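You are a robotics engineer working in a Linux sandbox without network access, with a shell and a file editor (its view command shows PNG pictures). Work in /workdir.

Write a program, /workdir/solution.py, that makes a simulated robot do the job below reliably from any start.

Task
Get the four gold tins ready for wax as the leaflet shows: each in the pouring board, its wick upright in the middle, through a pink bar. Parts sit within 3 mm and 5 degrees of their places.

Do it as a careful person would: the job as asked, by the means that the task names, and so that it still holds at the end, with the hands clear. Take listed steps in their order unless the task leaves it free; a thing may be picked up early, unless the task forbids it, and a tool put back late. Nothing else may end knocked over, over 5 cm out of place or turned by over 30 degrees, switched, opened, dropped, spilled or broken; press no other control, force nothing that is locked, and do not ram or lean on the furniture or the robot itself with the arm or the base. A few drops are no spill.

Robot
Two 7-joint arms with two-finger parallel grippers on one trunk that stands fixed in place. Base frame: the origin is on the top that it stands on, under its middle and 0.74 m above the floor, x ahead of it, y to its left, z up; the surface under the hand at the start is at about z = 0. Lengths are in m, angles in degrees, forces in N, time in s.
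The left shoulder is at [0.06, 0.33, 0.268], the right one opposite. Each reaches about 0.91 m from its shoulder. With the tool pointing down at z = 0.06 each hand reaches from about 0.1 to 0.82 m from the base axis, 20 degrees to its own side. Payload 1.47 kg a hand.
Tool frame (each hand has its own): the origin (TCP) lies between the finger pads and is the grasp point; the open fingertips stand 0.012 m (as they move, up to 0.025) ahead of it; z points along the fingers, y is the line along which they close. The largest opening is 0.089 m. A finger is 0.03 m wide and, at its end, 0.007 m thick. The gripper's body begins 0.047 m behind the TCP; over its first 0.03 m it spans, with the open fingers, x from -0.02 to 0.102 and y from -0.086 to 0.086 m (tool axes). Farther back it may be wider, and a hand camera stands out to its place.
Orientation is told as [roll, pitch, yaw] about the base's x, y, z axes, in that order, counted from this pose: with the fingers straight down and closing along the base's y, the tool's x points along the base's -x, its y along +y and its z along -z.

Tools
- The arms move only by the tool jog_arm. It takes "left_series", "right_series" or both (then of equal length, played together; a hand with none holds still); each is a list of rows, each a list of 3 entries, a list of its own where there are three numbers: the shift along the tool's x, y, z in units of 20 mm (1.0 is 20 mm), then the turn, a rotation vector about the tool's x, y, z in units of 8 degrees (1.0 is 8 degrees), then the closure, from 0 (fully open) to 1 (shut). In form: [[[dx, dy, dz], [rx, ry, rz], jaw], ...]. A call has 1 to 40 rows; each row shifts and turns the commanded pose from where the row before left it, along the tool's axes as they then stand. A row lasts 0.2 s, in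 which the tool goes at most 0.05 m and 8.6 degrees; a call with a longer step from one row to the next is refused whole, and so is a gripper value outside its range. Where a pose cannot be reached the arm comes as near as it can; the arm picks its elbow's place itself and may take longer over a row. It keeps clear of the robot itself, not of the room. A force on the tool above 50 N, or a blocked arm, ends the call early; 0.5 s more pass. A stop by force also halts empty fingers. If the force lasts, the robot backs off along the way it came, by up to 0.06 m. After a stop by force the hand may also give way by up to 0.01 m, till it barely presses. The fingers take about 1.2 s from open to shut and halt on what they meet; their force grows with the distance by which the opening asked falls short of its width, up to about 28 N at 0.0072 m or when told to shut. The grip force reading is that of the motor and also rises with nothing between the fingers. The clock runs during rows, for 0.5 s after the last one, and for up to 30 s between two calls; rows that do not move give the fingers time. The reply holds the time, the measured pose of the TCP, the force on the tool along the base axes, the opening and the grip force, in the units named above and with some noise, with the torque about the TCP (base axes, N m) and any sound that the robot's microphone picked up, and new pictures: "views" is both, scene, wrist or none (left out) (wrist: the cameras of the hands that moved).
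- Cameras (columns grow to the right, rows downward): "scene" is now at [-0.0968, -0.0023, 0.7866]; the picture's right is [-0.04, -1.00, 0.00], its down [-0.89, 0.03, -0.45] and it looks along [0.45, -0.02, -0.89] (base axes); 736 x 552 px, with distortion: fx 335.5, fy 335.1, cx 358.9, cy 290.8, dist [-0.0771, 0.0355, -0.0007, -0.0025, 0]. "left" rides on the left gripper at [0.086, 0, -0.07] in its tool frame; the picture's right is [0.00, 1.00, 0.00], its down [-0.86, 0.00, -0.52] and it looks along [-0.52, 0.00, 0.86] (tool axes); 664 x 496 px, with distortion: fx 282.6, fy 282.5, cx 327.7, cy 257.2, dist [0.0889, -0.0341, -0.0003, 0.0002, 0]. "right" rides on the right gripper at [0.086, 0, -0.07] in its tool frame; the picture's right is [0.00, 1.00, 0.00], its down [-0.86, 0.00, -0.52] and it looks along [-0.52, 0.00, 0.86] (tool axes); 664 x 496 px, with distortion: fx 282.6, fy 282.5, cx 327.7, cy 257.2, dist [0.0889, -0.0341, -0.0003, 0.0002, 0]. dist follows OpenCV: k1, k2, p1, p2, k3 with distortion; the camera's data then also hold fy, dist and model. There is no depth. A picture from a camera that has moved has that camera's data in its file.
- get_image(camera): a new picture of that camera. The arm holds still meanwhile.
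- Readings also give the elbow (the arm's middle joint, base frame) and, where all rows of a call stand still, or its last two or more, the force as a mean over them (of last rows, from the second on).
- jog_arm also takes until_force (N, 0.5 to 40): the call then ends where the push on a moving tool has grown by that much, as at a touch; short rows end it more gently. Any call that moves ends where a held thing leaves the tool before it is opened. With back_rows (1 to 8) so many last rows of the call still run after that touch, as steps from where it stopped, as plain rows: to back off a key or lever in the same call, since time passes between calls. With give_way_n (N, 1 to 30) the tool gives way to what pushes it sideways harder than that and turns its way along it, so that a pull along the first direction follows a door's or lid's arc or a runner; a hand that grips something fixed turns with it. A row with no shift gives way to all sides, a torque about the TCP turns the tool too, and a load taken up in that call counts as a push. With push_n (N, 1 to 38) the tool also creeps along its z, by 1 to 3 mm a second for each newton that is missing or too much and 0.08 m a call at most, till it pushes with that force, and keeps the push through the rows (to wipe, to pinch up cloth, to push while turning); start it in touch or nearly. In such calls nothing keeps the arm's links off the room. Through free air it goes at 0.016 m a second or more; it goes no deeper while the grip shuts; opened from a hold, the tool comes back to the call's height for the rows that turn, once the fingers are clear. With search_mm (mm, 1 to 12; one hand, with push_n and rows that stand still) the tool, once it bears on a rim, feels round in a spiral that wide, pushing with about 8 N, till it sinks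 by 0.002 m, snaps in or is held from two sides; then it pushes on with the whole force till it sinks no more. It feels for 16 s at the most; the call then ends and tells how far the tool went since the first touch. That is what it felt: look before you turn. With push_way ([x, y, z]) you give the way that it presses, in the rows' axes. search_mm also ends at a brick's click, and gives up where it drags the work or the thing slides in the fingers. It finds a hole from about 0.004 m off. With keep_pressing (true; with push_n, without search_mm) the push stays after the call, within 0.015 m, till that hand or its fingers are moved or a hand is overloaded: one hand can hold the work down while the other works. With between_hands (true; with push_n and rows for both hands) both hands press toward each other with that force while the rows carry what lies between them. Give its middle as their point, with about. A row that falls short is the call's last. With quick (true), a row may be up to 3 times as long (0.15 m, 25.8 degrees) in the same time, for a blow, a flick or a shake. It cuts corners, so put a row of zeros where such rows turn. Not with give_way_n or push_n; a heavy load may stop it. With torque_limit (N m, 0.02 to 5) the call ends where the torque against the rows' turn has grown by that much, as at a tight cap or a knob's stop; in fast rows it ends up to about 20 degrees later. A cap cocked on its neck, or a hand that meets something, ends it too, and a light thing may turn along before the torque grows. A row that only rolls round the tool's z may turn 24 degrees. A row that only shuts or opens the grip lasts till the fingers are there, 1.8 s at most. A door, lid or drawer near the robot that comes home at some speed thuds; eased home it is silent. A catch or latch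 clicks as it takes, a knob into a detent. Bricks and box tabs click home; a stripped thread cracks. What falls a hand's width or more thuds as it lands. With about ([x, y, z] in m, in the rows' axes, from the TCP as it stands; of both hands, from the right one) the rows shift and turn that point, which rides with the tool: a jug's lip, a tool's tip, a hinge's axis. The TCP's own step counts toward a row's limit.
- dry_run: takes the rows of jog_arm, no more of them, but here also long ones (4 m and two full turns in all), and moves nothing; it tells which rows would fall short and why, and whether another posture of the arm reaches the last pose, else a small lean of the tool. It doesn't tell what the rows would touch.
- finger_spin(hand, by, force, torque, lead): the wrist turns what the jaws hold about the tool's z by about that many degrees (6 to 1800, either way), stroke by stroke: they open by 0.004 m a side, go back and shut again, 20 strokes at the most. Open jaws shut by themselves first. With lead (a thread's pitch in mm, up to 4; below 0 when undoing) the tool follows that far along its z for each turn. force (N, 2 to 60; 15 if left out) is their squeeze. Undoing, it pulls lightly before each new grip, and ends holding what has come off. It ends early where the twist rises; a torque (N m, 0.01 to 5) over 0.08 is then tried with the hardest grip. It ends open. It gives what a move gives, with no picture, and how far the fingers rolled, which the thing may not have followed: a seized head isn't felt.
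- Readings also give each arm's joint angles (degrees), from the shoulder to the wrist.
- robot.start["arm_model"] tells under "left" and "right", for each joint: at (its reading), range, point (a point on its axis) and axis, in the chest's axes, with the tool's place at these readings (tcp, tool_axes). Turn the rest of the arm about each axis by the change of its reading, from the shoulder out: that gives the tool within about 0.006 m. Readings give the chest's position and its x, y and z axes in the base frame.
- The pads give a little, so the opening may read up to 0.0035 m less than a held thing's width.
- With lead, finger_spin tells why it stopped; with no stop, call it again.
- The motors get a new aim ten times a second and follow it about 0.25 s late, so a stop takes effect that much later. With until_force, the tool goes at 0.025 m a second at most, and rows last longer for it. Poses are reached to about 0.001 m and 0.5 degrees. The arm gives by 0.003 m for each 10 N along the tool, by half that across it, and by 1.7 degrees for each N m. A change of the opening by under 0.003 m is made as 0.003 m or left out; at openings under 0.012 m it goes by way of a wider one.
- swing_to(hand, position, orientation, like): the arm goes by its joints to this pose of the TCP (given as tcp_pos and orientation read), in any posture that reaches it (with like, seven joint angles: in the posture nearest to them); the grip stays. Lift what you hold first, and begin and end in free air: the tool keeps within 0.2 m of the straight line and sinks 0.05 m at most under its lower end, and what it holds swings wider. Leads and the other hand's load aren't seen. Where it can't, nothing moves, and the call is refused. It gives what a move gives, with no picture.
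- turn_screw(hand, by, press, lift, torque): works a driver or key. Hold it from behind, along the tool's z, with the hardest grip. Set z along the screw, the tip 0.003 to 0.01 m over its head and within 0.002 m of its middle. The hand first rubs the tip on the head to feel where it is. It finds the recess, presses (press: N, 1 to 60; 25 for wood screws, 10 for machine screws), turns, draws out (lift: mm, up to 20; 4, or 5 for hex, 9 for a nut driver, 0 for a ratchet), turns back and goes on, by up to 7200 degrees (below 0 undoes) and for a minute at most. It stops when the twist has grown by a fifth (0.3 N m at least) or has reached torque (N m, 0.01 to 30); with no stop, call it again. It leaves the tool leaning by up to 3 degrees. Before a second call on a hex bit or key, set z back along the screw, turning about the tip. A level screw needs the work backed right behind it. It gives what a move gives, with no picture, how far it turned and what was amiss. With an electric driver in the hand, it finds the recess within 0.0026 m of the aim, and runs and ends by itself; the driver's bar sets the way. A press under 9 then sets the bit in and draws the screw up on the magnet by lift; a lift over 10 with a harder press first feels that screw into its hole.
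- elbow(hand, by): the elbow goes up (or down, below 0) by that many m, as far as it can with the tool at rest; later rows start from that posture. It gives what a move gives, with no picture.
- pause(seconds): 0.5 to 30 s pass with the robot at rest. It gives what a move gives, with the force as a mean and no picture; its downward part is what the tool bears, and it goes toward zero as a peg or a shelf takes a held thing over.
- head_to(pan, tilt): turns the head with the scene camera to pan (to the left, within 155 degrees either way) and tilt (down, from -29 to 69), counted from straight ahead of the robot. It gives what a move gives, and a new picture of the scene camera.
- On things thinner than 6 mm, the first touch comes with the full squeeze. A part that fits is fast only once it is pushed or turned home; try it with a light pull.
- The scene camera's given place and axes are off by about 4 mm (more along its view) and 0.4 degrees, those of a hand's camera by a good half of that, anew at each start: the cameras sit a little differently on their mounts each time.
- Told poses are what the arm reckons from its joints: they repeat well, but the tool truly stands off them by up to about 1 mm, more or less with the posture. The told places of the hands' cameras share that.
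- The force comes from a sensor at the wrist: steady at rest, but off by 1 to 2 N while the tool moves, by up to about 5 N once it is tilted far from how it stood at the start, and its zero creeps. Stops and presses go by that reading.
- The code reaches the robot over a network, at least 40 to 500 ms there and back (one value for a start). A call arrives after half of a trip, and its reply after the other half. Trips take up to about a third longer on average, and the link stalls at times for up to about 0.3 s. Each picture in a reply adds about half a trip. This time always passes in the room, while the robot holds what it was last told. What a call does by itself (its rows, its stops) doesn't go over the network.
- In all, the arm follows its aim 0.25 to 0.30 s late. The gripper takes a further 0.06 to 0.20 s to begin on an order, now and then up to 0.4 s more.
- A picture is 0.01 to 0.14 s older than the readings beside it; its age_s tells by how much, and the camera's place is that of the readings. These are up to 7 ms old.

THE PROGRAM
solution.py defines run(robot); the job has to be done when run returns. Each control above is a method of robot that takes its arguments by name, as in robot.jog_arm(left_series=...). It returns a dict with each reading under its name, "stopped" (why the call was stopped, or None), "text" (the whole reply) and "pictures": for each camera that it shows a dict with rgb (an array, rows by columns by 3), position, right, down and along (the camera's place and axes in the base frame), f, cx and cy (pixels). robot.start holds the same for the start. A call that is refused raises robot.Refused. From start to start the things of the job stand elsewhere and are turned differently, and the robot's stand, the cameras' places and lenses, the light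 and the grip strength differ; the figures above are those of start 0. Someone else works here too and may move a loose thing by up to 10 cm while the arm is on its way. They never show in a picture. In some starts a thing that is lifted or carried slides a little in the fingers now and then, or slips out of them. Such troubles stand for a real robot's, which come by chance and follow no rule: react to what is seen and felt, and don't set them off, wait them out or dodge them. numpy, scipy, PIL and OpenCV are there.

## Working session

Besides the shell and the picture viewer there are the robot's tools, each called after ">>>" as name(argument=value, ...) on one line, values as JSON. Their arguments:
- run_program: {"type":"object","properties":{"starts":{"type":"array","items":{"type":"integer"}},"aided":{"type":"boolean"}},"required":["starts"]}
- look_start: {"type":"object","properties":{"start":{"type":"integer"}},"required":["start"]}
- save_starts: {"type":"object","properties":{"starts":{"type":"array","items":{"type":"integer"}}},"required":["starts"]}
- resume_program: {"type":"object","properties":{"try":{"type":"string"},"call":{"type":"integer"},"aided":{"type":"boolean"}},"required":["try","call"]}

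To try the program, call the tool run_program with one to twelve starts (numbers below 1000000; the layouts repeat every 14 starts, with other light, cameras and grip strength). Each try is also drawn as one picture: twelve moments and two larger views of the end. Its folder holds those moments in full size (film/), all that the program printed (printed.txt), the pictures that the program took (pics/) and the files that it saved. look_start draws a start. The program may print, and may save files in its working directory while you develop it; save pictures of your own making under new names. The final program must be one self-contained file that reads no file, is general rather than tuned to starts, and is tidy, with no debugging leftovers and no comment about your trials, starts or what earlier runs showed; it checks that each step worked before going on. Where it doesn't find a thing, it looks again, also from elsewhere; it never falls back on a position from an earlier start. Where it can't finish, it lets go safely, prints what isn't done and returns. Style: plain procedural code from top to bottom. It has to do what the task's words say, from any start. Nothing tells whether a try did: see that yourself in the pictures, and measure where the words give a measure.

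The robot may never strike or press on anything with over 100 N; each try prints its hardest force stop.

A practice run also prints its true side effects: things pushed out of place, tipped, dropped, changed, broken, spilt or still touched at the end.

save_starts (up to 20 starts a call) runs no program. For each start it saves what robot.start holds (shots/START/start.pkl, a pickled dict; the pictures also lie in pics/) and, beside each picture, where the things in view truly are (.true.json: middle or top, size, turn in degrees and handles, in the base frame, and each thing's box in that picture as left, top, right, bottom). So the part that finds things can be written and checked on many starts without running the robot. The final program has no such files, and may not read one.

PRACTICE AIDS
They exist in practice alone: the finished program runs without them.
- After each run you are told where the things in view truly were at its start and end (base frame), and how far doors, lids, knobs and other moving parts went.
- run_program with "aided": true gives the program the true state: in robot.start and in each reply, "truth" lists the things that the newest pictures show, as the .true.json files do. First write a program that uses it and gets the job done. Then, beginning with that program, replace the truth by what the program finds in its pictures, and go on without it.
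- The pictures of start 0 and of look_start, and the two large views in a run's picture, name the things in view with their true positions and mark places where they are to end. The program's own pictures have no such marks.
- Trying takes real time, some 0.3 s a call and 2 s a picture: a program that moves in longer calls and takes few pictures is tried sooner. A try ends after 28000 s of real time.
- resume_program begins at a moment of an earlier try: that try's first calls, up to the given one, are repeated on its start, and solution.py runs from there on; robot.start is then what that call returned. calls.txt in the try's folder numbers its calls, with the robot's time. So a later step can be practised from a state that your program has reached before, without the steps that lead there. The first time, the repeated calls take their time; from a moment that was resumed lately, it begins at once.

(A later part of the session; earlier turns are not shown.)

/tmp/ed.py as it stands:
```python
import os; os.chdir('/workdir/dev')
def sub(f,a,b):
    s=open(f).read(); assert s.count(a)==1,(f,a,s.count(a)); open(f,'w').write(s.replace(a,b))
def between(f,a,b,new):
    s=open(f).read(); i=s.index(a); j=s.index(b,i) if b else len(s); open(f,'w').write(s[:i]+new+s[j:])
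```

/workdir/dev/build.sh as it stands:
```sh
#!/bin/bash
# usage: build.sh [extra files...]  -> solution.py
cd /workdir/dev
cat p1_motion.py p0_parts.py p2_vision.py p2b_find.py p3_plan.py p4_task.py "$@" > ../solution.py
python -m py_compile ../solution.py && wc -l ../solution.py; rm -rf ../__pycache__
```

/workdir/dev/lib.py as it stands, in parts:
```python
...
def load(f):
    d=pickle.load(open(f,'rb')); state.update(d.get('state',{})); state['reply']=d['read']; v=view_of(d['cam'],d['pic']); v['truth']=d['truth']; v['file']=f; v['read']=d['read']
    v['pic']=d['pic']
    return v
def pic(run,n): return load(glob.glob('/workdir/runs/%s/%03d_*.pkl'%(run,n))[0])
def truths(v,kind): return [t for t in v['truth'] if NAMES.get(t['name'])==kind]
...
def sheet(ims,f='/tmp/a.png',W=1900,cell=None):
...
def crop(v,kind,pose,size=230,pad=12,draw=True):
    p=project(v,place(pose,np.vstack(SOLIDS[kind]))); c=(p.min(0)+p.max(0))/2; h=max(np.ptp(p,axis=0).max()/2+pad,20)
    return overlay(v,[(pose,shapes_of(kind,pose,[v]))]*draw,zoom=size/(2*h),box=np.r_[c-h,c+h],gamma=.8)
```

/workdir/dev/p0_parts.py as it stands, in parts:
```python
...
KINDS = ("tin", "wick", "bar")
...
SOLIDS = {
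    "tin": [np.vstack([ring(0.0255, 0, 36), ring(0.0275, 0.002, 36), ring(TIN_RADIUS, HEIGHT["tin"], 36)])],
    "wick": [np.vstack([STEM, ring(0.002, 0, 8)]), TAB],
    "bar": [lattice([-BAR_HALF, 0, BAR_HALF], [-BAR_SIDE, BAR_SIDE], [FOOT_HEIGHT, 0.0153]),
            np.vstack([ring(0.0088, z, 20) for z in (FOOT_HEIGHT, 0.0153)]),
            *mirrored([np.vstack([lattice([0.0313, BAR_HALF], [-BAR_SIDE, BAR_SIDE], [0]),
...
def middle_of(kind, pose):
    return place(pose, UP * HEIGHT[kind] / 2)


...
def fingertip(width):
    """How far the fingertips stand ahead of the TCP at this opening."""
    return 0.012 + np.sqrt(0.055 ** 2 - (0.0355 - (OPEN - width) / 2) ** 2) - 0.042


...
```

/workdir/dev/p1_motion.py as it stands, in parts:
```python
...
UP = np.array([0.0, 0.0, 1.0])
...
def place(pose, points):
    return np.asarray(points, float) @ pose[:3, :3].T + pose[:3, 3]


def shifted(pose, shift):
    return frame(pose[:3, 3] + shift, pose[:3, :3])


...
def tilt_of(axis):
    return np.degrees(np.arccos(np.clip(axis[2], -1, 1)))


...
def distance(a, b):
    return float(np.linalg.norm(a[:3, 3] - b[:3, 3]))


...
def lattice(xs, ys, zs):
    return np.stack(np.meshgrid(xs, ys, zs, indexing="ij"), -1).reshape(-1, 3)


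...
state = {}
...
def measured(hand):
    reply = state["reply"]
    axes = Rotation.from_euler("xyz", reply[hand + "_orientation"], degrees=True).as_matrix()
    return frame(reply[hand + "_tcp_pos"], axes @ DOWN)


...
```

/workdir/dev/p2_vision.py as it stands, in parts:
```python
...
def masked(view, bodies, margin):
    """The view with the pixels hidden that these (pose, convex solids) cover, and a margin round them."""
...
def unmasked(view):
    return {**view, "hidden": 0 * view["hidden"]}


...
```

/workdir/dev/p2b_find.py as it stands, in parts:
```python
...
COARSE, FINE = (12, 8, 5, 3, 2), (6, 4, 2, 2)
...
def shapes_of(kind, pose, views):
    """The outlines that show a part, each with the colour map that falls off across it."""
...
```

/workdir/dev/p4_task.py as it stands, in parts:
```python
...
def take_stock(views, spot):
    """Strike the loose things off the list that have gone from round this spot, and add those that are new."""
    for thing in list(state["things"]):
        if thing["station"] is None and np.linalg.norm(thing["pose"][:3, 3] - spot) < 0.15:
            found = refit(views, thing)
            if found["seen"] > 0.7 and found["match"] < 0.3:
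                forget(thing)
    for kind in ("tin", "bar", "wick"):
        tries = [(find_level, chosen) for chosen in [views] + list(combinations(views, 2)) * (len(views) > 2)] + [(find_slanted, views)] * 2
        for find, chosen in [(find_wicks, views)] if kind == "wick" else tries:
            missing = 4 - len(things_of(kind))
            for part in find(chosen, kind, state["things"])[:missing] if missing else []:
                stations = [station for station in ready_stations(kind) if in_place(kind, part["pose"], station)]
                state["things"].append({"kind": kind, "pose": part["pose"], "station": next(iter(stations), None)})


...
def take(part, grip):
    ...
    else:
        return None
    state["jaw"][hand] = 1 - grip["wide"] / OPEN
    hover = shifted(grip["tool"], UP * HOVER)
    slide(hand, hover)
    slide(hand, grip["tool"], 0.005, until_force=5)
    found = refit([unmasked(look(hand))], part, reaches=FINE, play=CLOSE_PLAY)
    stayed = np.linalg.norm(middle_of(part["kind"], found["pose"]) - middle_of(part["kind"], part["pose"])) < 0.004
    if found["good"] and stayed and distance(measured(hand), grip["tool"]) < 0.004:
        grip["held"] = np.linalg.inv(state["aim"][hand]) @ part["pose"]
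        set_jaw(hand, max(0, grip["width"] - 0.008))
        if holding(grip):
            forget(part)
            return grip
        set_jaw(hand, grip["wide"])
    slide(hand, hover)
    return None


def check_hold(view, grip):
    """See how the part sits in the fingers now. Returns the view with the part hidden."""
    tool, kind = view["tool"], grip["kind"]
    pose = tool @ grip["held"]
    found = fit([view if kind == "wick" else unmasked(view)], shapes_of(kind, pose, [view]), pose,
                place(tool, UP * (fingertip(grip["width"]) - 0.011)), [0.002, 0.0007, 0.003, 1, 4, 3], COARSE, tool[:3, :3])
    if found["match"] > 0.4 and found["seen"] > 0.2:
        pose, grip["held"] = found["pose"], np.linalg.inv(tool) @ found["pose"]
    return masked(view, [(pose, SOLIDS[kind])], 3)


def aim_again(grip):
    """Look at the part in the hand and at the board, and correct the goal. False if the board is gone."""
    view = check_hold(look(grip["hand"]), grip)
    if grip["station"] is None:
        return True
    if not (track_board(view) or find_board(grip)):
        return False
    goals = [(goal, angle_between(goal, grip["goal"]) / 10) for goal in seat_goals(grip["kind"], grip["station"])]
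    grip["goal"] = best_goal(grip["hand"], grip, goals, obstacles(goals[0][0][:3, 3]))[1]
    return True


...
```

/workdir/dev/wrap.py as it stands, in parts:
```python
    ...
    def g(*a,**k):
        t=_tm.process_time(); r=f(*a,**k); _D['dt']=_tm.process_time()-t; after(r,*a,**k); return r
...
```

```bash
cd /workdir/dev; cat > /tmp/e.py <<'E'
exec(open('/tmp/ed.py').read())
f='p4_task.py'
sub(f,'''    if found["good"] and stayed and distance(measured(hand), grip["tool"]) < 0.004:
''','''    if (found["match"] > 0.45 and stayed or found["seen"] < 0.15) and distance(measured(hand), grip["tool"]) < 0.004:
''')
sub(f,'''            for part in find(chosen, kind, state["things"])[:missing] if missing else []:
''','''            parts = find(chosen, kind, state["things"]) if missing else []
            for part in [part for part in parts if np.linalg.norm(part["pose"][:3, 3] - spot) < 0.3][:missing]:
''')
between(f,'def check_hold(','def aim_again','''def check_hold(view, grip):
    """See how the part sits in the fingers now, also where it may have slid to. Returns the view with the part hidden."""
    tool, kind = view["tool"], grip["kind"]
    pose, pivot = tool @ grip["held"], place(tool, UP * (fingertip(grip["width"]) - 0.011))
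    views, needed = [view if kind == "wick" else unmasked(view)], 0.4
    for slip in lattice([0, -0.012, 0.012], [0], [0, 0.008, 0.016]) @ tool[:3, :3].T:
        start = shifted(tool @ grip["held"], slip)
        found = fit(views, shapes_of(kind, start, views), start, pivot, [0.002, 0.0007, 0.003, 1, 4, 3], COARSE, tool[:3, :3])
        if found["match"] > needed and found["seen"] > 0.2:
            pose, needed = found["pose"], found["match"]
        needed = max(needed + 0.15 * (not slip.any()), 0.65)
    grip["held"] = np.linalg.inv(tool) @ pose
    return masked(view, [(pose, SOLIDS[kind])], 3)


''')
E
python /tmp/e.py; cat > /tmp/t8.py <<'E'
exec(open('/workdir/dev/lib.py').read())
R={k:[] for k in KINDS}
for f in [f for p in ('014','015','016','017','019') for f in sorted(glob.glob('/workdir/runs/%s_*/*_aim_again.pkl'%p))]:
    v=load(f); g=state['grip']; k=g['kind']; tool=v['tool']; T=truths(v,k)
    if not T: continue
    err=lambda:min(np.linalg.norm(middle_of(k,tool@g['held'])-t['centre']) for t in T)*1000
    F=fit; out=[]
    def fit(*a,**k): r=F(*a,**k); out.append(r); return r
    e0=err(); t=time.time(); check_hold(v,g); fit=F
    row=[e0,err(),out[0]['match'],max(r['match'] for r in out),time.time()-t]; R[k].append(row)
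    if max(row[:2])>2.6 or row[3]>row[2]+.1: print(f[14:-14],k,np.array(row))
for k in KINDS: print(k,len(R[k]),'\n',np.percentile(R[k],[0,10,50,90,100],axis=0))
E
python /tmp/t8.py
```

```text
014_start29/024_left tin [1.42 2.78 0.58 0.58 0.07]
014_start29/057_right bar [4.11 4.87 0.6  0.6  0.11]
014_start31/020_left tin [4.08 0.38 0.98 0.98 0.08]
014_start35/031_left tin [0.89 4.15 0.57 0.93 0.07]
014_start36/024_left tin [7.37 0.77 0.52 0.97 0.08]
015_start38/012_left tin [1.07 1.22 0.72 0.83 0.07]
015_start38/013_left tin [1.4  1.38 0.72 0.84 0.07]
016_start42/033_left tin [4.72 7.65 0.61 0.78 0.06]
016_start43/025_left tin [1.27 4.39 0.5  0.94 0.07]
016_start44/036_left tin [3.89 0.77 0.97 0.97 0.07]
016_start45/047_right wick [3.61 3.12 0.87 0.87 0.1 ]
016_start45/066_right bar [2.58 2.82 0.77 0.77 0.1 ]
017_start46/030_left tin [8.78 0.18 0.47 0.97 0.07]
017_start46/031_left tin [2.72 0.59 0.93 0.95 0.07]
017_start46/052_right wick [ 1.78 18.26  0.    0.85  0.09]
017_start46/158_right wick [3.15 2.53 0.88 0.88 0.11]
017_start47/016_left tin [0.7  1.37 0.87 0.97 0.08]
017_start48/216_right wick [1.73 1.73 0.61 0.84 0.09]
019_start50/013_left tin [2.18 2.68 0.77 0.77 0.08]
019_start50/085_right wick [1.95 1.95 0.37 0.48 0.09]
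019_start52/054_right wick [21.66  1.28  0.39  0.76  0.1 ]
019_start52/055_right wick [24.26 24.68  0.47  0.6   0.1 ]
019_start52/056_right wick [24.24 24.24  0.21  0.51  0.1 ]
019_start52/057_right wick [24.29 24.29  0.21  0.61  0.09]
019_start52/128_right bar [3.89 0.57 0.94 0.94 0.11]
tin 131 
 [[0.2  0.18 0.47 0.57 0.06]
 [0.55 0.39 0.73 0.78 0.07]
 [1.12 0.86 0.96 0.96 0.07]
 [1.9  1.57 0.98 0.98 0.08]
 [8.78 7.65 0.99 0.99 0.12]]
wick 106 
 [[ 0.19  0.17  0.    0.    0.09]
 [ 0.52  0.39  0.61  0.64  0.09]
 [ 1.09  1.    0.78  0.79  0.1 ]
 [ 1.94  1.91  0.91  0.91  0.1 ]
 [24.29 24.68  0.97  0.97  0.13]]
bar 114 
 [[0.14 0.13 0.6  0.6  0.09]
 [0.53 0.37 0.76 0.76 0.1 ]
 [1.11 0.76 0.89 0.89 0.11]
 [2.02 1.4  0.92 0.92 0.12]
 [4.11 4.87 0.94 0.94 0.14]]
```

```bash
cd /workdir/dev; cat > /tmp/t12.py <<'E'
exec(open('/workdir/dev/lib.py').read())
ims=[]
for run,n in (('014_start29',24),('014_start35',31),('016_start43',25),('016_start42',33),('014_start36',24),('014_start29',57),('019_start52',55),('015_start38',12)):
    v=pic(run,n); g=state['grip']; k=g['kind']; tool=v['tool']; p0=tool@g['held']
    t=min(truths(v,k),key=lambda t:np.linalg.norm(middle_of(k,p0)-t['centre']))
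    F=fit; out=[]
    def fit(*a,**k): r=F(*a,**k); out.append(r); return r
    check_hold(v,g); fit=F
    print(run,n,k,'true tilt',t['tilt'],'tool',round(tilt_of(-tool[:3,2])),'true shift',(t['centre']-middle_of(k,p0))@tool[:3,:3]*1000,'tilt0 %.0f'%tilt_of(p0[:3,2]))
    for r in out:
        if r['match']>max(x['match'] for x in out)-.12 or r is out[0]: print('    %.2f strain %.1f'%(r['match'],r['strain']),(middle_of(k,r['pose'])-t['centre'])@tool[:3,:3]*1000,'tilt %.0f'%tilt_of(r['pose'][:3,2]))
    ims+=[crop(unmasked(v),k,p0,450,pad=35),crop(unmasked(v),k,tool@g['held'],450,pad=35)]
sheet(ims)
E
python /tmp/t12.py
```

```text
014_start29 24 tin true tilt 1 tool 27 true shift [ 1.29 -0.53 -0.3 ] tilt0 0
    0.58 strain 0.6 [-1.42  0.74  2.27] tilt 0
    0.53 strain 1.4 [-2.62  0.55  6.76] tilt 6
    0.48 strain 5.2 [-3.54  0.53  4.83] tilt 2
014_start35 31 tin true tilt 0 tool 24 true shift [ 0.4  -0.54  0.58] tilt0 0
    0.57 strain 0.6 [-0.59  0.48  1.11] tilt 0
    0.93 strain 1.5 [-2.72  0.49  3.1 ] tilt 2
    0.81 strain 1.5 [-12.86   0.6   10.99] tilt 1
016_start43 25 tin true tilt 1 tool 26 true shift [1.11 0.23 0.57] tilt0 0
    0.50 strain 0.6 [ 0.01 -0.04  1.01] tilt 0
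    0.94 strain 1.2 [-2.68 -0.28  3.46] tilt 3
    0.83 strain 1.1 [-13.12  -0.31  12.28] tilt 1
016_start42 33 tin true tilt 90 tool 30 true shift [-1.96  0.03 -4.29] tilt0 105
    0.61 strain 0.6 [2.96 0.43 2.99] tilt 107
    0.78 strain 3.9 [ 7.31 -0.07  2.23] tilt 118
014_start36 24 tin true tilt 2 tool 9 true shift [ 3.42 -0.45  6.52] tilt0 0
    0.52 strain 2.5 [-2.49  0.32  0.82] tilt 2
    0.97 strain 1.9 [-0.47  0.31  0.51] tilt 3
    0.94 strain 2.9 [-0.85  0.29  0.83] tilt 3
    0.92 strain 3.7 [ 0.81  0.33 -0.48] tilt 2
014_start29 57 bar true tilt 75 tool 45 true shift [ 1.93 -0.06  3.62] tilt0 105
    0.60 strain 0.3 [-2.27 -0.07 -4.31] tilt 104
    0.55 strain 1.7 [-11.86   0.01   5.55] tilt 111
    0.54 strain 2.0 [-15.12   0.01   8.96] tilt 113
019_start52 55 wick true tilt 9 tool 0 true shift [18.07 -1.76 16.09] tilt0 0
    0.47 strain 0.2 [-18.45   1.91 -16.29] tilt 1
    0.55 strain 0.9 [-14.85   1.03   0.37] tilt 3
    0.53 strain 0.7 [-27.78   1.81  -6.96] tilt 3
    0.59 strain 0.7 [ -4.19   0.91 -15.98] tilt 3
    0.60 strain 1.1 [-2.53  0.8  -8.24] tilt 4
    0.57 strain 0.6 [-4.61  0.69 -0.45] tilt 2
015_start38 12 tin true tilt 0 tool 10 true shift [-0.24  0.17  1.02] tilt0 0
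    0.72 strain 1.2 [-0.71 -0.2  -0.96] tilt 5
    0.83 strain 2.5 [ 0.55 -0.28 -0.75] tilt 3
```

View /tmp/a.png

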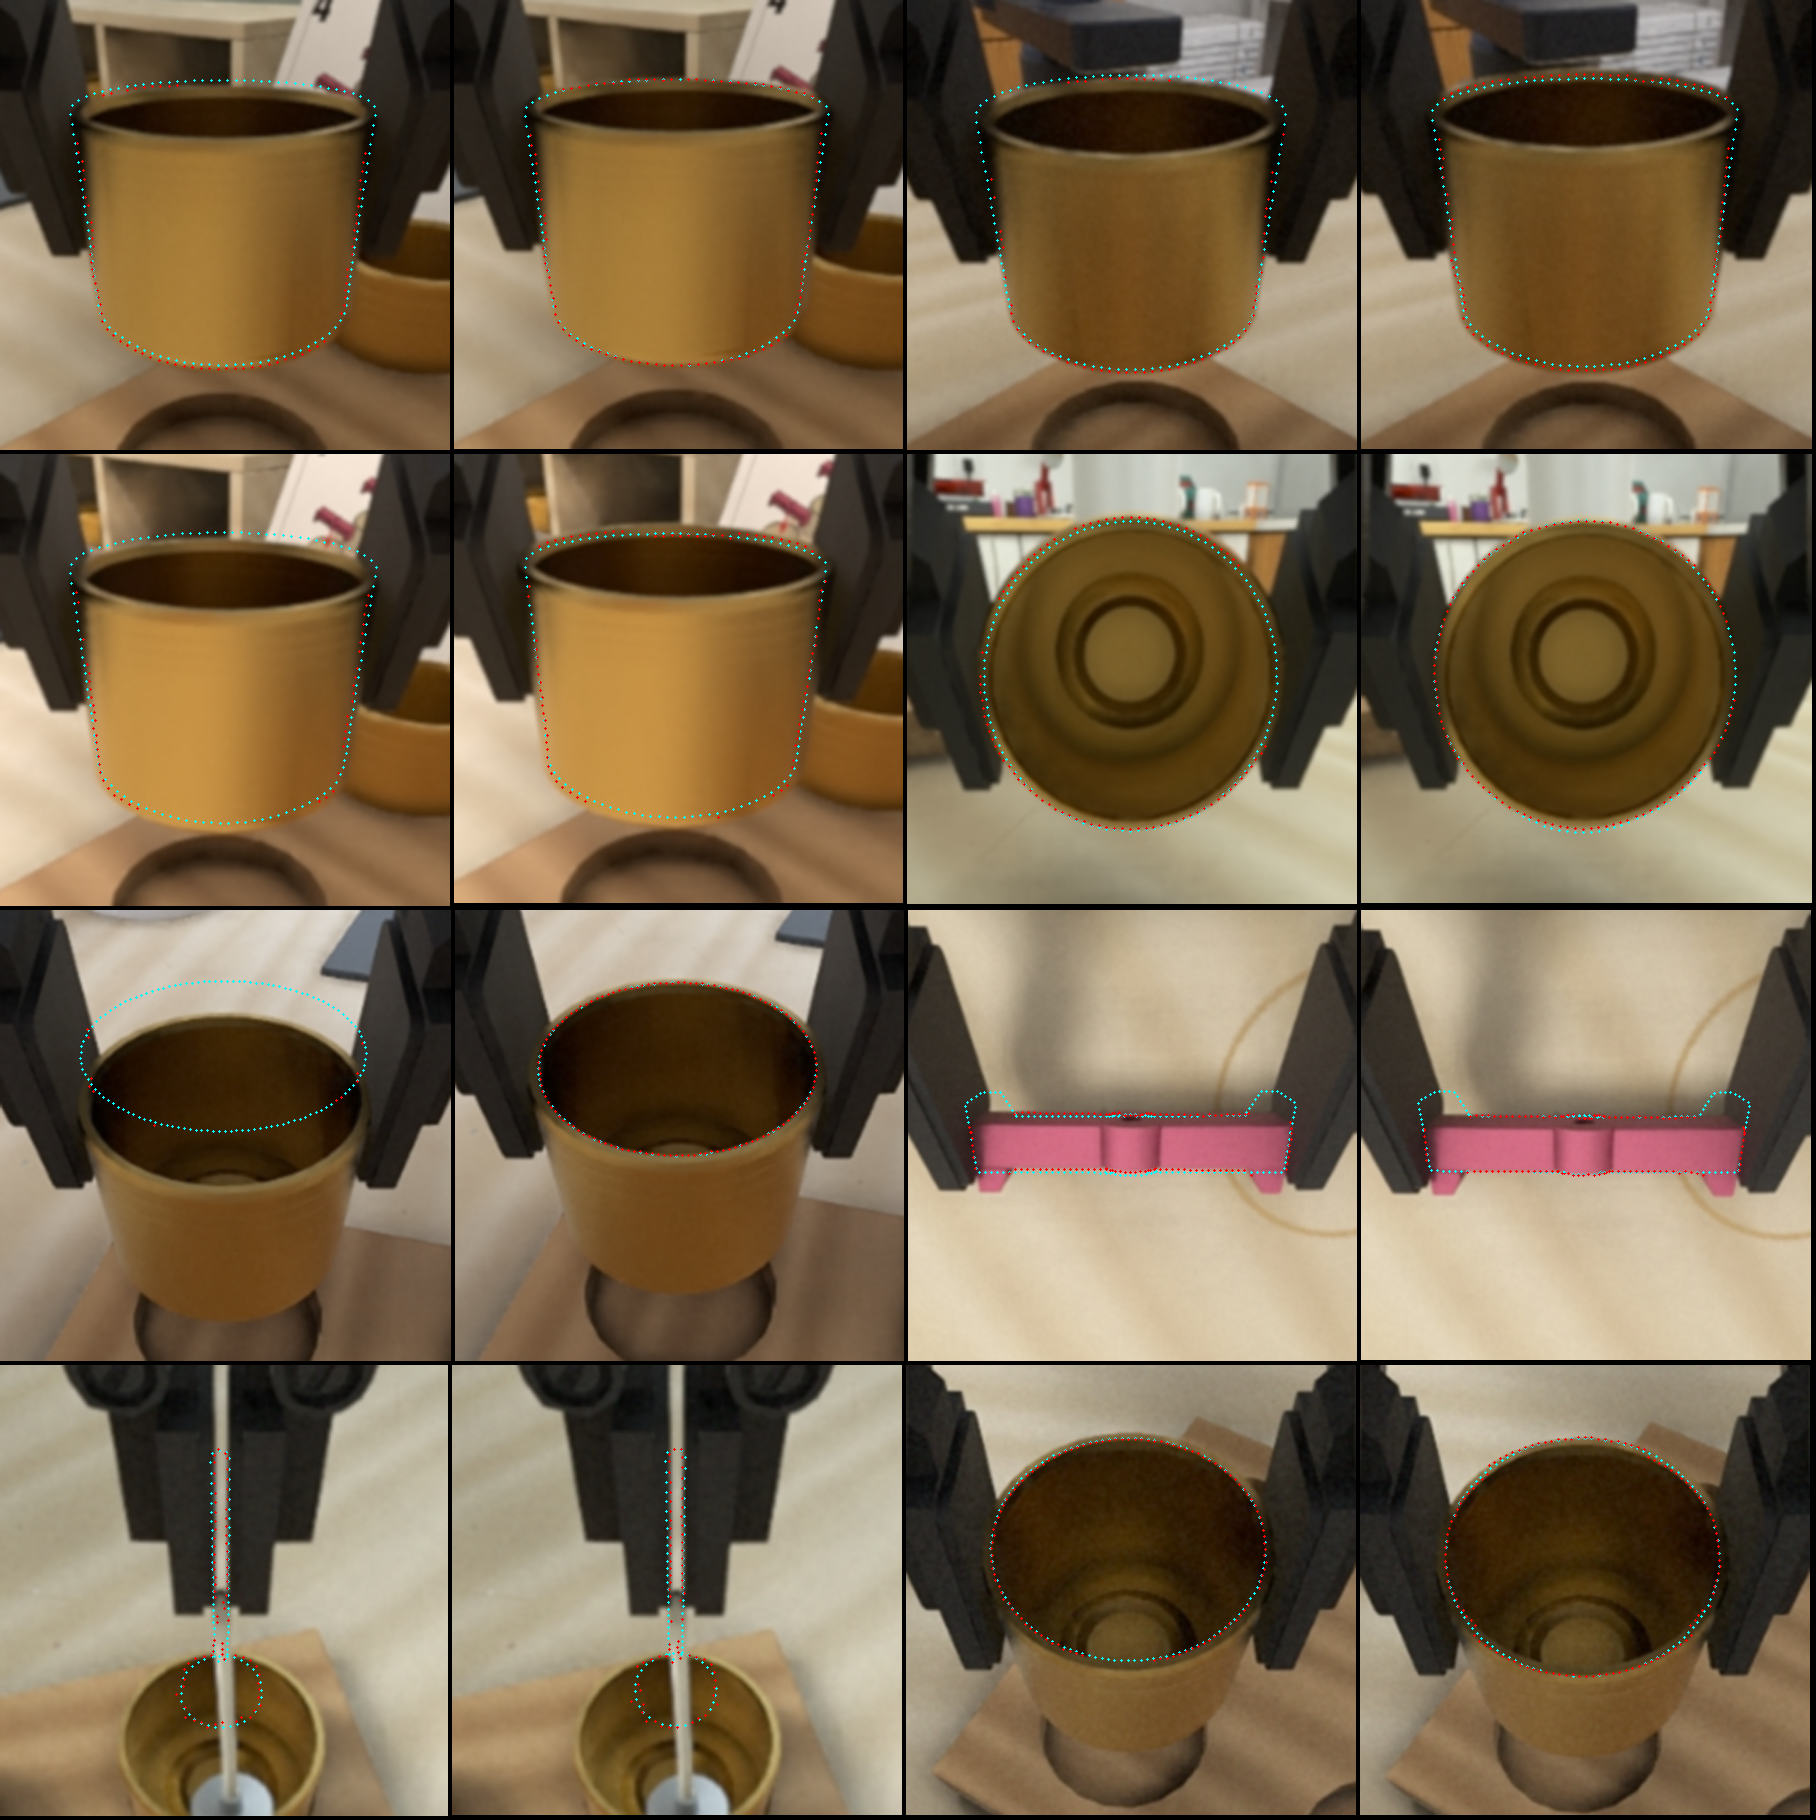

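```bash
cd /workdir/dev; cat > /tmp/e.py <<'E'
exec(open('/tmp/ed.py').read())
f='p4_task.py'
between(f,'def check_hold(','def aim_again','''def check_hold(view, grip):
    """See how the part sits in the fingers now, also where it may have slid to. Returns the view with the part hidden."""
    tool, kind = view["tool"], grip["kind"]
    pose, pivot = tool @ grip["held"], place(tool, UP * (fingertip(grip["width"]) - 0.011))
    views, shapes = [view if kind == "wick" else unmasked(view)], shapes_of(kind, pose, [view])
    near, *slid = (fit(views, shapes, shifted(pose, slip), pivot, [0.002, 0.0007, 0.003, 1, 4, 3], COARSE, tool[:3, :3])
                   for slip in lattice([0, -0.012, 0.012], [0], [0, 0.008, 0.016]) @ tool[:3, :3].T)
    far = max(slid, key=lambda found: found["match"] * (found["seen"] > 0.2))
    if near["seen"] > 0.2 and far["match"] > max(0.55, near["match"] + 0.13) and far["seen"] > 0.2:
        pose = far["pose"]
    elif near["seen"] > 0.2 and near["match"] > 0.4:
        pose = near["pose"]
    grip["held"] = np.linalg.inv(tool) @ pose
    return masked(view, [(pose, SOLIDS[kind])], 3)


''')
E
python /tmp/e.py; python /tmp/t8.py
```

```text
014_start29/024_left tin [1.42 2.78 0.58 0.58 0.07]
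014_start29/057_right bar [4.11 4.87 0.6  0.6  0.11]
014_start31/020_left tin [4.08 0.38 0.98 0.98 0.08]
014_start36/024_left tin [7.37 0.77 0.52 0.97 0.08]
015_start38/012_left tin [1.07 1.22 0.72 0.83 0.07]
015_start38/013_left tin [1.4  1.38 0.72 0.84 0.08]
016_start42/033_left tin [4.72 7.65 0.61 0.78 0.06]
016_start43/026_left tin [ 2.45 13.81  0.75  0.9   0.07]
016_start44/036_left tin [3.89 0.77 0.97 0.97 0.07]
016_start45/047_right wick [3.61 3.12 0.87 0.87 0.09]
016_start45/066_right bar [2.58 2.82 0.77 0.77 0.09]
017_start46/030_left tin [8.78 0.18 0.47 0.97 0.07]
017_start46/031_left tin [2.72 0.59 0.93 0.95 0.07]
017_start46/052_right wick [1.78 1.78 0.   0.85 0.08]
017_start46/158_right wick [3.15 2.53 0.88 0.88 0.1 ]
017_start47/016_left tin [0.7  1.37 0.87 0.97 0.07]
017_start48/216_right wick [1.73 1.73 0.61 0.84 0.09]
019_start50/013_left tin [2.18 2.68 0.77 0.77 0.07]
019_start50/085_right wick [1.95 1.95 0.37 0.48 0.1 ]
019_start52/054_right wick [21.66  1.28  0.39  0.76  0.09]
019_start52/055_right wick [24.26 24.68  0.47  0.6   0.1 ]
019_start52/056_right wick [24.24 24.24  0.21  0.51  0.09]
019_start52/057_right wick [24.29  3.28  0.21  0.61  0.09]
019_start52/128_right bar [3.89 0.57 0.94 0.94 0.1 ]
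tin 131 
 [[ 0.2   0.18  0.47  0.5   0.06]
 [ 0.55  0.39  0.73  0.77  0.07]
 [ 1.12  0.86  0.96  0.96  0.07]
 [ 1.9   1.49  0.98  0.98  0.08]
 [ 8.78 13.81  0.99  0.99  0.09]]
wick 106 
 [[ 0.19  0.17  0.    0.    0.08]
 [ 0.52  0.39  0.61  0.64  0.09]
 [ 1.09  1.    0.78  0.79  0.1 ]
 [ 1.94  1.84  0.91  0.91  0.1 ]
 [24.29 24.68  0.97  0.97  0.11]]
bar 114 
 [[0.14 0.13 0.6  0.6  0.09]
 [0.53 0.37 0.76 0.76 0.09]
 [1.11 0.76 0.89 0.89 0.1 ]
 [2.02 1.4  0.92 0.92 0.11]
 [4.11 4.87 0.94 0.94 0.12]]
```

```bash
cd /workdir/dev; sed -i 's/max(0.55, near\["match"\] + 0.13)/max(0.55, near["match"] + 0.25)/' p4_task.py; python /tmp/t8.py | head -22; cat > /tmp/unused.py <<'E'
import ast,re,sys
s=open('/workdir/solution.py').read(); t=ast.parse(s)
names=[]
for n in t.body:
    if isinstance(n,ast.FunctionDef): names.append(n.name)
    elif isinstance(n,ast.Assign):
        for x in n.targets: names+=[y.id for y in ast.walk(x) if isinstance(y,ast.Name)]
    elif isinstance(n,(ast.Import,ast.ImportFrom)): names+=[a.asname or a.name for a in n.names]
used=[y.id for y in ast.walk(t) if isinstance(y,ast.Name) and isinstance(y.ctx,ast.Load)]
print('unused',[n for n in names if n not in used]); print('dups',{n for n in names if names.count(n)>1})
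for f in t.body:
    if isinstance(f,ast.FunctionDef):
        st={y.id for y in ast.walk(f) if isinstance(y,ast.Name) and isinstance(y.ctx,ast.Store)}|{a.arg for a in f.args.args}
        ld={y.id for y in ast.walk(f) if isinstance(y,ast.Name) and isinstance(y.ctx,ast.Load)}
        if st-ld-{'_'}: print(f.name,st-ld)
        if st&set(names): print(f.name,'shadows',st&set(names))
keys=set(re.findall(r'"([a-z ]+)":',s)); print('keys once',[k for k in keys if s.count('"%s"'%k)<2])
print('max line',max(map(len,s.split('\n'))), sum(len(l)>130 for l in s.split('\n')))
E
./build.sh; python /tmp/unused.py
```

```text
014_start29/024_left tin [1.42 2.78 0.58 0.58 0.06]
014_start29/057_right bar [4.11 4.87 0.6  0.6  0.1 ]
014_start31/020_left tin [4.08 0.38 0.98 0.98 0.07]
014_start36/024_left tin [7.37 0.77 0.52 0.97 0.07]
015_start38/012_left tin [1.07 1.22 0.72 0.83 0.07]
015_start38/013_left tin [1.4  1.38 0.72 0.84 0.07]
016_start42/033_left tin [4.72 4.23 0.61 0.78 0.06]
016_start43/026_left tin [2.45 1.63 0.75 0.9  0.06]
016_start44/036_left tin [3.89 0.77 0.97 0.97 0.07]
016_start45/047_right wick [3.61 3.12 0.87 0.87 0.09]
016_start45/066_right bar [2.58 2.82 0.77 0.77 0.1 ]
017_start46/030_left tin [8.78 0.18 0.47 0.97 0.07]
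017_start46/031_left tin [2.72 0.59 0.93 0.95 0.07]
017_start46/052_right wick [1.78 1.78 0.   0.85 0.08]
017_start46/158_right wick [3.15 2.53 0.88 0.88 0.09]
017_start47/016_left tin [0.7  1.37 0.87 0.97 0.07]
017_start48/216_right wick [1.73 1.73 0.61 0.84 0.09]
019_start50/013_left tin [2.18 2.68 0.77 0.77 0.07]
019_start50/085_right wick [1.95 1.95 0.37 0.48 0.08]
019_start52/054_right wick [21.66  1.28  0.39  0.76  0.09]
019_start52/055_right wick [24.26 24.68  0.47  0.6   0.09]
019_start52/056_right wick [24.24 24.24  0.21  0.51  0.09]
1483 ../solution.py
unused []
dups set()
behind_tins shadows {'run'}
outline shadows {'run'}
stem_scores shadows {'run'}
keys once []
max line 141 7
```

```bash
cd /workdir; ls; ls dev; wc -l solution.py dev/p*.py; cat dev/build.sh; cat /tmp/ed.py
```

```text
dev
pics
runs
shots
solution.py
start0
base.py
build.sh
cam.py
drops.py
e1.py
e2.py
e3.py
e4.py
faults.py
lib.py
mounts.pkl
p0_parts.py
p1_motion.py
p2_vision.py
p2b_find.py
p3_plan.py
p4_task.py
psheet.py
sheet.py
wrap.py
  1483 solution.py
    95 dev/p0_parts.py
   199 dev/p1_motion.py
   173 dev/p2_vision.py
   275 dev/p2b_find.py
   258 dev/p3_plan.py
   483 dev/p4_task.py
    11 dev/psheet.py
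  2977 total
#!/bin/bash
# usage: build.sh [extra files...]  -> solution.py
cd /workdir/dev
cat p1_motion.py p0_parts.py p2_vision.py p2b_find.py p3_plan.py p4_task.py "$@" > ../solution.py
python -m py_compile ../solution.py && wc -l ../solution.py; rm -rf ../__pycache__
import os; os.chdir('/workdir/dev')
def sub(f,a,b):
    s=open(f).read(); assert s.count(a)==1,(f,a,s.count(a)); open(f,'w').write(s.replace(a,b))
def between(f,a,b,new):
    s=open(f).read(); i=s.index(a); j=s.index(b,i) if b else len(s); open(f,'w').write(s[:i]+new+s[j:])
```

```bash
cd /workdir; cat dev/p1_motion.py dev/p0_parts.py
```

```text
from itertools import combinations, permutations

import cv2
import numpy as np
from scipy.ndimage import maximum_filter1d
from scipy.spatial import cKDTree
from scipy.spatial.distance import cdist
from scipy.spatial.transform import Rotation

# ---------------------------------------------------------------- poses

UP = np.array([0.0, 0.0, 1.0])
DOWN = np.diag([-1.0, 1.0, -1.0])


def frame(position=(0, 0, 0), axes=None):
    pose = np.eye(4)
    pose[:3, 3] = position
    if axes is not None:
        pose[:3, :3] = axes
    return pose


def turn(vector):
    """The rotation matrix of a rotation vector in radians."""
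    return cv2.Rodrigues(np.asarray(vector, float))[0]


def turn_of(axes):
    return Rotation.from_matrix(axes).as_rotvec()


def spin(degrees):
    return turn(UP * np.radians(degrees))


def place(pose, points):
    return np.asarray(points, float) @ pose[:3, :3].T + pose[:3, 3]


def shifted(pose, shift):
    return frame(pose[:3, 3] + shift, pose[:3, :3])


def unit(vectors):
    return vectors / np.maximum(np.linalg.norm(vectors, axis=-1, keepdims=True), 1e-12)


def lean_to(axis):
    """The shortest rotation vector that takes the vertical to this axis."""
    side = np.array([-axis[1], axis[0], 0.0])
    size = np.linalg.norm(side)
    return np.arctan2(size, axis[2]) * (side / size if size > 1e-9 else np.array([1.0, 0.0, 0.0]))


def tilt_of(axis):
    return np.degrees(np.arccos(np.clip(axis[2], -1, 1)))


def heading(vector):
    return np.degrees(np.arctan2(vector[1], vector[0]))


def wrapped(angle, period=360.0):
    return (angle + period / 2) % period - period / 2


def distance(a, b):
    return float(np.linalg.norm(a[:3, 3] - b[:3, 3]))


def angle_between(a, b):
    return float(np.degrees(np.linalg.norm(turn_of(a[:3, :3].T @ b[:3, :3]))))


def ring(radius, z, count):
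    angle = np.arange(count) * 2 * np.pi / count
    return np.c_[radius * np.cos(angle), radius * np.sin(angle), np.full(count, z)]


def lattice(xs, ys, zs):
    return np.stack(np.meshgrid(xs, ys, zs, indexing="ij"), -1).reshape(-1, 3)


def mirrored(solids, axis):
    return [solid * np.where(np.arange(3) == axis, side, 1) for side in (1, -1) for solid in solids]


def nudged(pose, pivot, change):
    """The pose shifted by change[:3] (m) and turned about the pivot by change[3:] (degrees)."""
    rotation = turn(np.radians(change[3:]))
    return frame(pivot + change[:3] + rotation @ (pose[:3, 3] - pivot), rotation @ pose[:3, :3])


# ---------------------------------------------------------------- the arms

HANDS = ("left", "right")
SHOULDER = {"left": np.array([0.06, 0.33, 0.268]), "right": np.array([0.06, -0.33, 0.268])}
OPEN = 0.0888
FLANGE = 0.247
WRIST_OFFSET = 0.076
TRAVEL_Z = 0.15

state = {}


def tool_at(x, y, z, yaw, lean=(0, 0, 0)):
    return frame((x, y, z), turn(lean) @ spin(yaw) @ DOWN)


def measured(hand):
    reply = state["reply"]
    axes = Rotation.from_euler("xyz", reply[hand + "_orientation"], degrees=True).as_matrix()
    return frame(reply[hand + "_tcp_pos"], axes @ DOWN)


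def opening(hand):
    return state["reply"][hand + "_gripper_width"]


def tool_angles(hand, pose):
    """The tool's lean, the arm's bearing, and the tool's twist (0 to 360) counted from that bearing."""
    lean = lean_to(-pose[:3, 2])
    yaw = heading(-turn(-lean) @ pose[:3, 0])
    bearing = heading(pose[:3, 3] - FLANGE * pose[:3, 2] - SHOULDER[hand])
    return lean, bearing, (yaw - bearing) % 360


def wrist_reach(hand, pose):
    """How far the wrist joint is from the shoulder."""
    along = pose[:3, 2]
    out = pose[:3, 3] - FLANGE * along - SHOULDER[hand]
    return np.hypot(out @ along, np.linalg.norm(np.cross(out, along)) - WRIST_OFFSET)


def route(hand, start, goal):
    """Poses along a straight line, turning the way that the last joint allows."""
    lean0, bearing0, twist0 = tool_angles(hand, start)
    lean1, bearing1, twist1 = tool_angles(hand, goal)
    yaw0, yaw1 = bearing0 + twist0, bearing1 + twist1
    angle = abs(yaw1 - yaw0) + np.degrees(np.linalg.norm(lean1 - lean0))
    count = int(max(1, np.ceil(distance(start, goal) / 0.035), np.ceil(angle / 8.0)))
    poses = []
    for s in np.arange(1, count + 1) / count:
        position = start[:3, 3] + s * (goal[:3, 3] - start[:3, 3])
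        poses.append(tool_at(*position, yaw0 + s * (yaw1 - yaw0), lean0 + s * (lean1 - lean0)))
    return poses


def line(start, goal, step=0.03):
    """Poses along a straight line with the shortest turn."""
    rotation = turn_of(goal[:3, :3] @ start[:3, :3].T)
    count = int(max(1, np.ceil(distance(start, goal) / step), np.ceil(np.degrees(np.linalg.norm(rotation)) / 8.0)))
    return [frame(start[:3, 3] + s * (goal[:3, 3] - start[:3, 3]), turn(s * rotation) @ start[:3, :3])
            for s in np.arange(1, count + 1) / count]


def rows_for(hand, poses):
    rows, before = [], state["aim"][hand]
    for pose in poses:
        step = np.linalg.inv(before) @ pose
        rows.append([(step[:3, 3] / 0.02).tolist(), (np.degrees(turn_of(step[:3, :3])) / 8).tolist(), state["jaw"][hand]])
        before = pose
    return rows


def follow(hand, poses, **options):
    """Run the tool through these poses. Returns why it stopped short, or None."""
    for first in range(0, len(poses), 40):
        part = poses[first:first + 40]
        try:
            state["reply"] = state["robot"].jog_arm(**{hand + "_series": rows_for(hand, part)}, **options)
        except state["robot"].Refused:
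            return "refused"
        now, stopped = measured(hand), state["reply"]["stopped"]
        if stopped or distance(now, part[-1]) > 0.004 or angle_between(now, part[-1]) > 2:
            state["aim"][hand] = now
            return stopped or "fell short"
        state["aim"][hand] = shifted(part[-1], 0.25 * (now[:3, 3] - part[-1][:3, 3]))
    return None


def slide(hand, goal, step=0.03, **options):
    return follow(hand, line(state["aim"][hand], goal, step), **options)


def set_jaw(hand, width):
    state["jaw"][hand] = float(np.clip(1 - width / OPEN, 0, 1))
    follow(hand, [state["aim"][hand]])


def reachable(hand, *legs):
    """Whether the arm can run through these lists of poses, one after the other, from where it is."""
    kept = [pose for leg in legs for pose in leg[::-1][::int(np.ceil(len(leg) / (40 // len(legs))))][::-1]]
    try:
        reply = state["robot"].dry_run(**{hand + "_series": rows_for(hand, kept)})
    except state["robot"].Refused:
        return False
    return "fall short" not in reply["text"]


# ---------------------------------------------------------------- the things, each in its own frame (origin under its middle)

KINDS = ("tin", "wick", "bar")
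HEIGHT = {"tin": 0.042, "wick": 0.073, "bar": 0.0155}
TIN_RADIUS, TAB_RADIUS, TAB_THICKNESS, STEM_RADIUS = 0.028, 0.010, 0.001, 0.0015
BAR_HALF, BAR_SIDE, BOSS_RADIUS, FOOT_HEIGHT = 0.0357, 0.0069, 0.0085, 0.0055
POCKETS = np.array([[0.048, 0.048], [-0.048, 0.048], [0.048, -0.048], [-0.048, -0.048]])
SEATED_Z = {"tin": 0.012, "wick": 0.016, "bar": 0.0485}
SLABS = {"board": (0.095, 0.095, 0.022), "tin mat": (0.095, 0.090, 0.006), "wick mat": (0.115, 0.095, 0.006)}
LEAFLET_HALF, LEAFLET_HEIGHT, LEAFLET_SLOPE = 0.21, 0.265, 0.51

STEM = np.vstack([ring(STEM_RADIUS, z, 8) for z in (0.016, HEIGHT["wick"])])
STEM_END = np.vstack([ring(STEM_RADIUS, z, 8) for z in (0.052, HEIGHT["wick"])])
TAB = np.vstack([ring(TAB_RADIUS, z, 24) for z in (0, TAB_THICKNESS)])
MOUTH = ring(0.0259, 0.0417, 36)
POCKET_RIMS = [ring(0.029, SLABS["board"][2], 36) + [x, y, 0] for x, y in POCKETS]
BOARD_EDGE = np.vstack([lattice([0.095], np.linspace(-0.095, 0.087, 24), [SLABS["board"][2]]) @ spin(yaw) for yaw in (0, 90, 180, 270)])
SHEET = np.array([[LEAFLET_SLOPE * z, y, z] for y in np.linspace(-1, 1, 5) * LEAFLET_HALF for z in (0.002, LEAFLET_HEIGHT)])
SOLIDS = {
    "tin": [np.vstack([ring(0.0255, 0, 36), ring(0.0275, 0.002, 36), ring(TIN_RADIUS, HEIGHT["tin"], 36)])],
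    "wick": [np.vstack([STEM, ring(0.002, 0, 8)]), TAB],
    "bar": [lattice([-BAR_HALF, 0, BAR_HALF], [-BAR_SIDE, BAR_SIDE], [FOOT_HEIGHT, 0.0153]),
            np.vstack([ring(0.0088, z, 20) for z in (FOOT_HEIGHT, 0.0153)]),
            *mirrored([np.vstack([lattice([0.0313, BAR_HALF], [-BAR_SIDE, BAR_SIDE], [0]),
                                  lattice([0.0278, BAR_HALF], [-BAR_SIDE, BAR_SIDE], [0.0064])])], 0)],
    **{name: [lattice(np.linspace(-x, x, 5), np.linspace(-y, y, 5), [0, z])] for name, (x, y, z) in SLABS.items()},
}
CLOUD = {
    "tin": np.vstack([ring(TIN_RADIUS, z, count) for z, count in ((0.002, 24), (0.015, 24), (0.029, 24), (0.042, 48))]),
    "wick": np.vstack([ring(TAB_RADIUS, 0.0005, 12), lattice([0], [0], np.linspace(0.005, HEIGHT["wick"], 14))]),
    "bar": lattice(np.linspace(-BAR_HALF, BAR_HALF, 11), [-BAR_SIDE, BAR_SIDE], [0, HEIGHT["bar"]]),
}
FINGERS = mirrored([lattice([-0.0146, 0.0146], [0.0446, 0.0466], [-0.025, 0.0111]),
                    lattice([-0.0147, 0.0147], [0.0464, 0.0524], [-0.0055, 0.0113]),
                    lattice([-0.0147, 0.0147], [0.0464, 0.0533], [-0.025, -0.0055])], 1)
FINGER_LINKS = mirrored([lattice([-0.02, 0.016], [0.0484, 0.08], [-0.05, -0.022])], 1)


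def middle_of(kind, pose):
    return place(pose, UP * HEIGHT[kind] / 2)


def resting(kind, axes, spot):
    """The pose of a part, turned like this, that rests with its middle over this spot of a level surface."""
    lowest = (np.vstack(SOLIDS[kind]) @ axes[2]).min()
    return frame(spot - np.r_[axes[:2, 2] * HEIGHT[kind] / 2, lowest], axes)


def ground(points, margin=0.0):
    """The height of the table, mat or board under these points."""
    height = np.zeros(points.shape[:-1])
    for name, pose in state["slabs"].items():
        local = np.abs((points[..., :2] - pose[:2, 3]) @ pose[:2, :2])
        height = np.maximum(height, SLABS[name][2] * (local < np.add(SLABS[name][:2], margin)).all(-1))
    return height


def fingertip(width):
    """How far the fingertips stand ahead of the TCP at this opening."""
    return 0.012 + np.sqrt(0.055 ** 2 - (0.0355 - (OPEN - width) / 2) ** 2) - 0.042


def hand_boxes(narrow, wide):
    """Boxes (tool frame, one side of y) round the hand as it opens from narrow to wide."""
    tip = fingertip(narrow)
    return np.array([
        [[-0.015, narrow / 2, tip - 0.050], [0.015, wide / 2 + 0.009, tip]],
        [[-0.020, narrow / 2, -0.080], [0.020, wide / 2 + 0.028, tip - 0.042]],
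        [[-0.020, narrow / 2, -0.090], [0.020, 0.060 + 0.3 * wide, tip - 0.056]],
        [[-0.022, 0.0, -0.090], [0.022, 0.052, -0.047]],
        [[-0.040, 0.0, -0.160], [0.040, 0.052, -0.085]],
        [[-0.048, 0.0, -0.300], [0.048, 0.048, -0.160]],
        [[0.069, 0.0, -0.090], [0.103, 0.014, -0.052]],
        [[0.030, 0.0, -0.140], [0.090, 0.006, -0.075]]])


def room_gap(points):
    """How far these points are in front of the leaflet, the shelves beside it and the wall behind."""
    local = place(np.linalg.inv(state["leaflet"]), points)
    sheet = (LEAFLET_SLOPE * local[..., 2] - local[..., 0]) * 0.89
    sheet = np.maximum(sheet, np.maximum(np.abs(local[..., 1]) - LEAFLET_HALF, local[..., 2] - LEAFLET_HEIGHT) - 0.005)
    back = state["leaflet"][0, 3]
    shelves = np.maximum(back + 0.055 - points[..., 0], points[..., 2] - 0.12)
    return np.minimum(np.minimum(sheet, shelves), back + 0.17 - points[..., 0])


def body_gap(points):
    """About how far these points are from the arms' bases and the head's post."""
    gap = np.hypot(points[..., 0] - 0.03, points[..., 1]) - 0.06
    radius = np.interp(points[..., 2], [0.12, 0.22], [0.065, 0.105])
    for shoulder in SHOULDER.values():
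        gap = np.minimum(gap, np.linalg.norm(points[..., :2] - shoulder[:2], axis=-1) - radius)
    return gap
```

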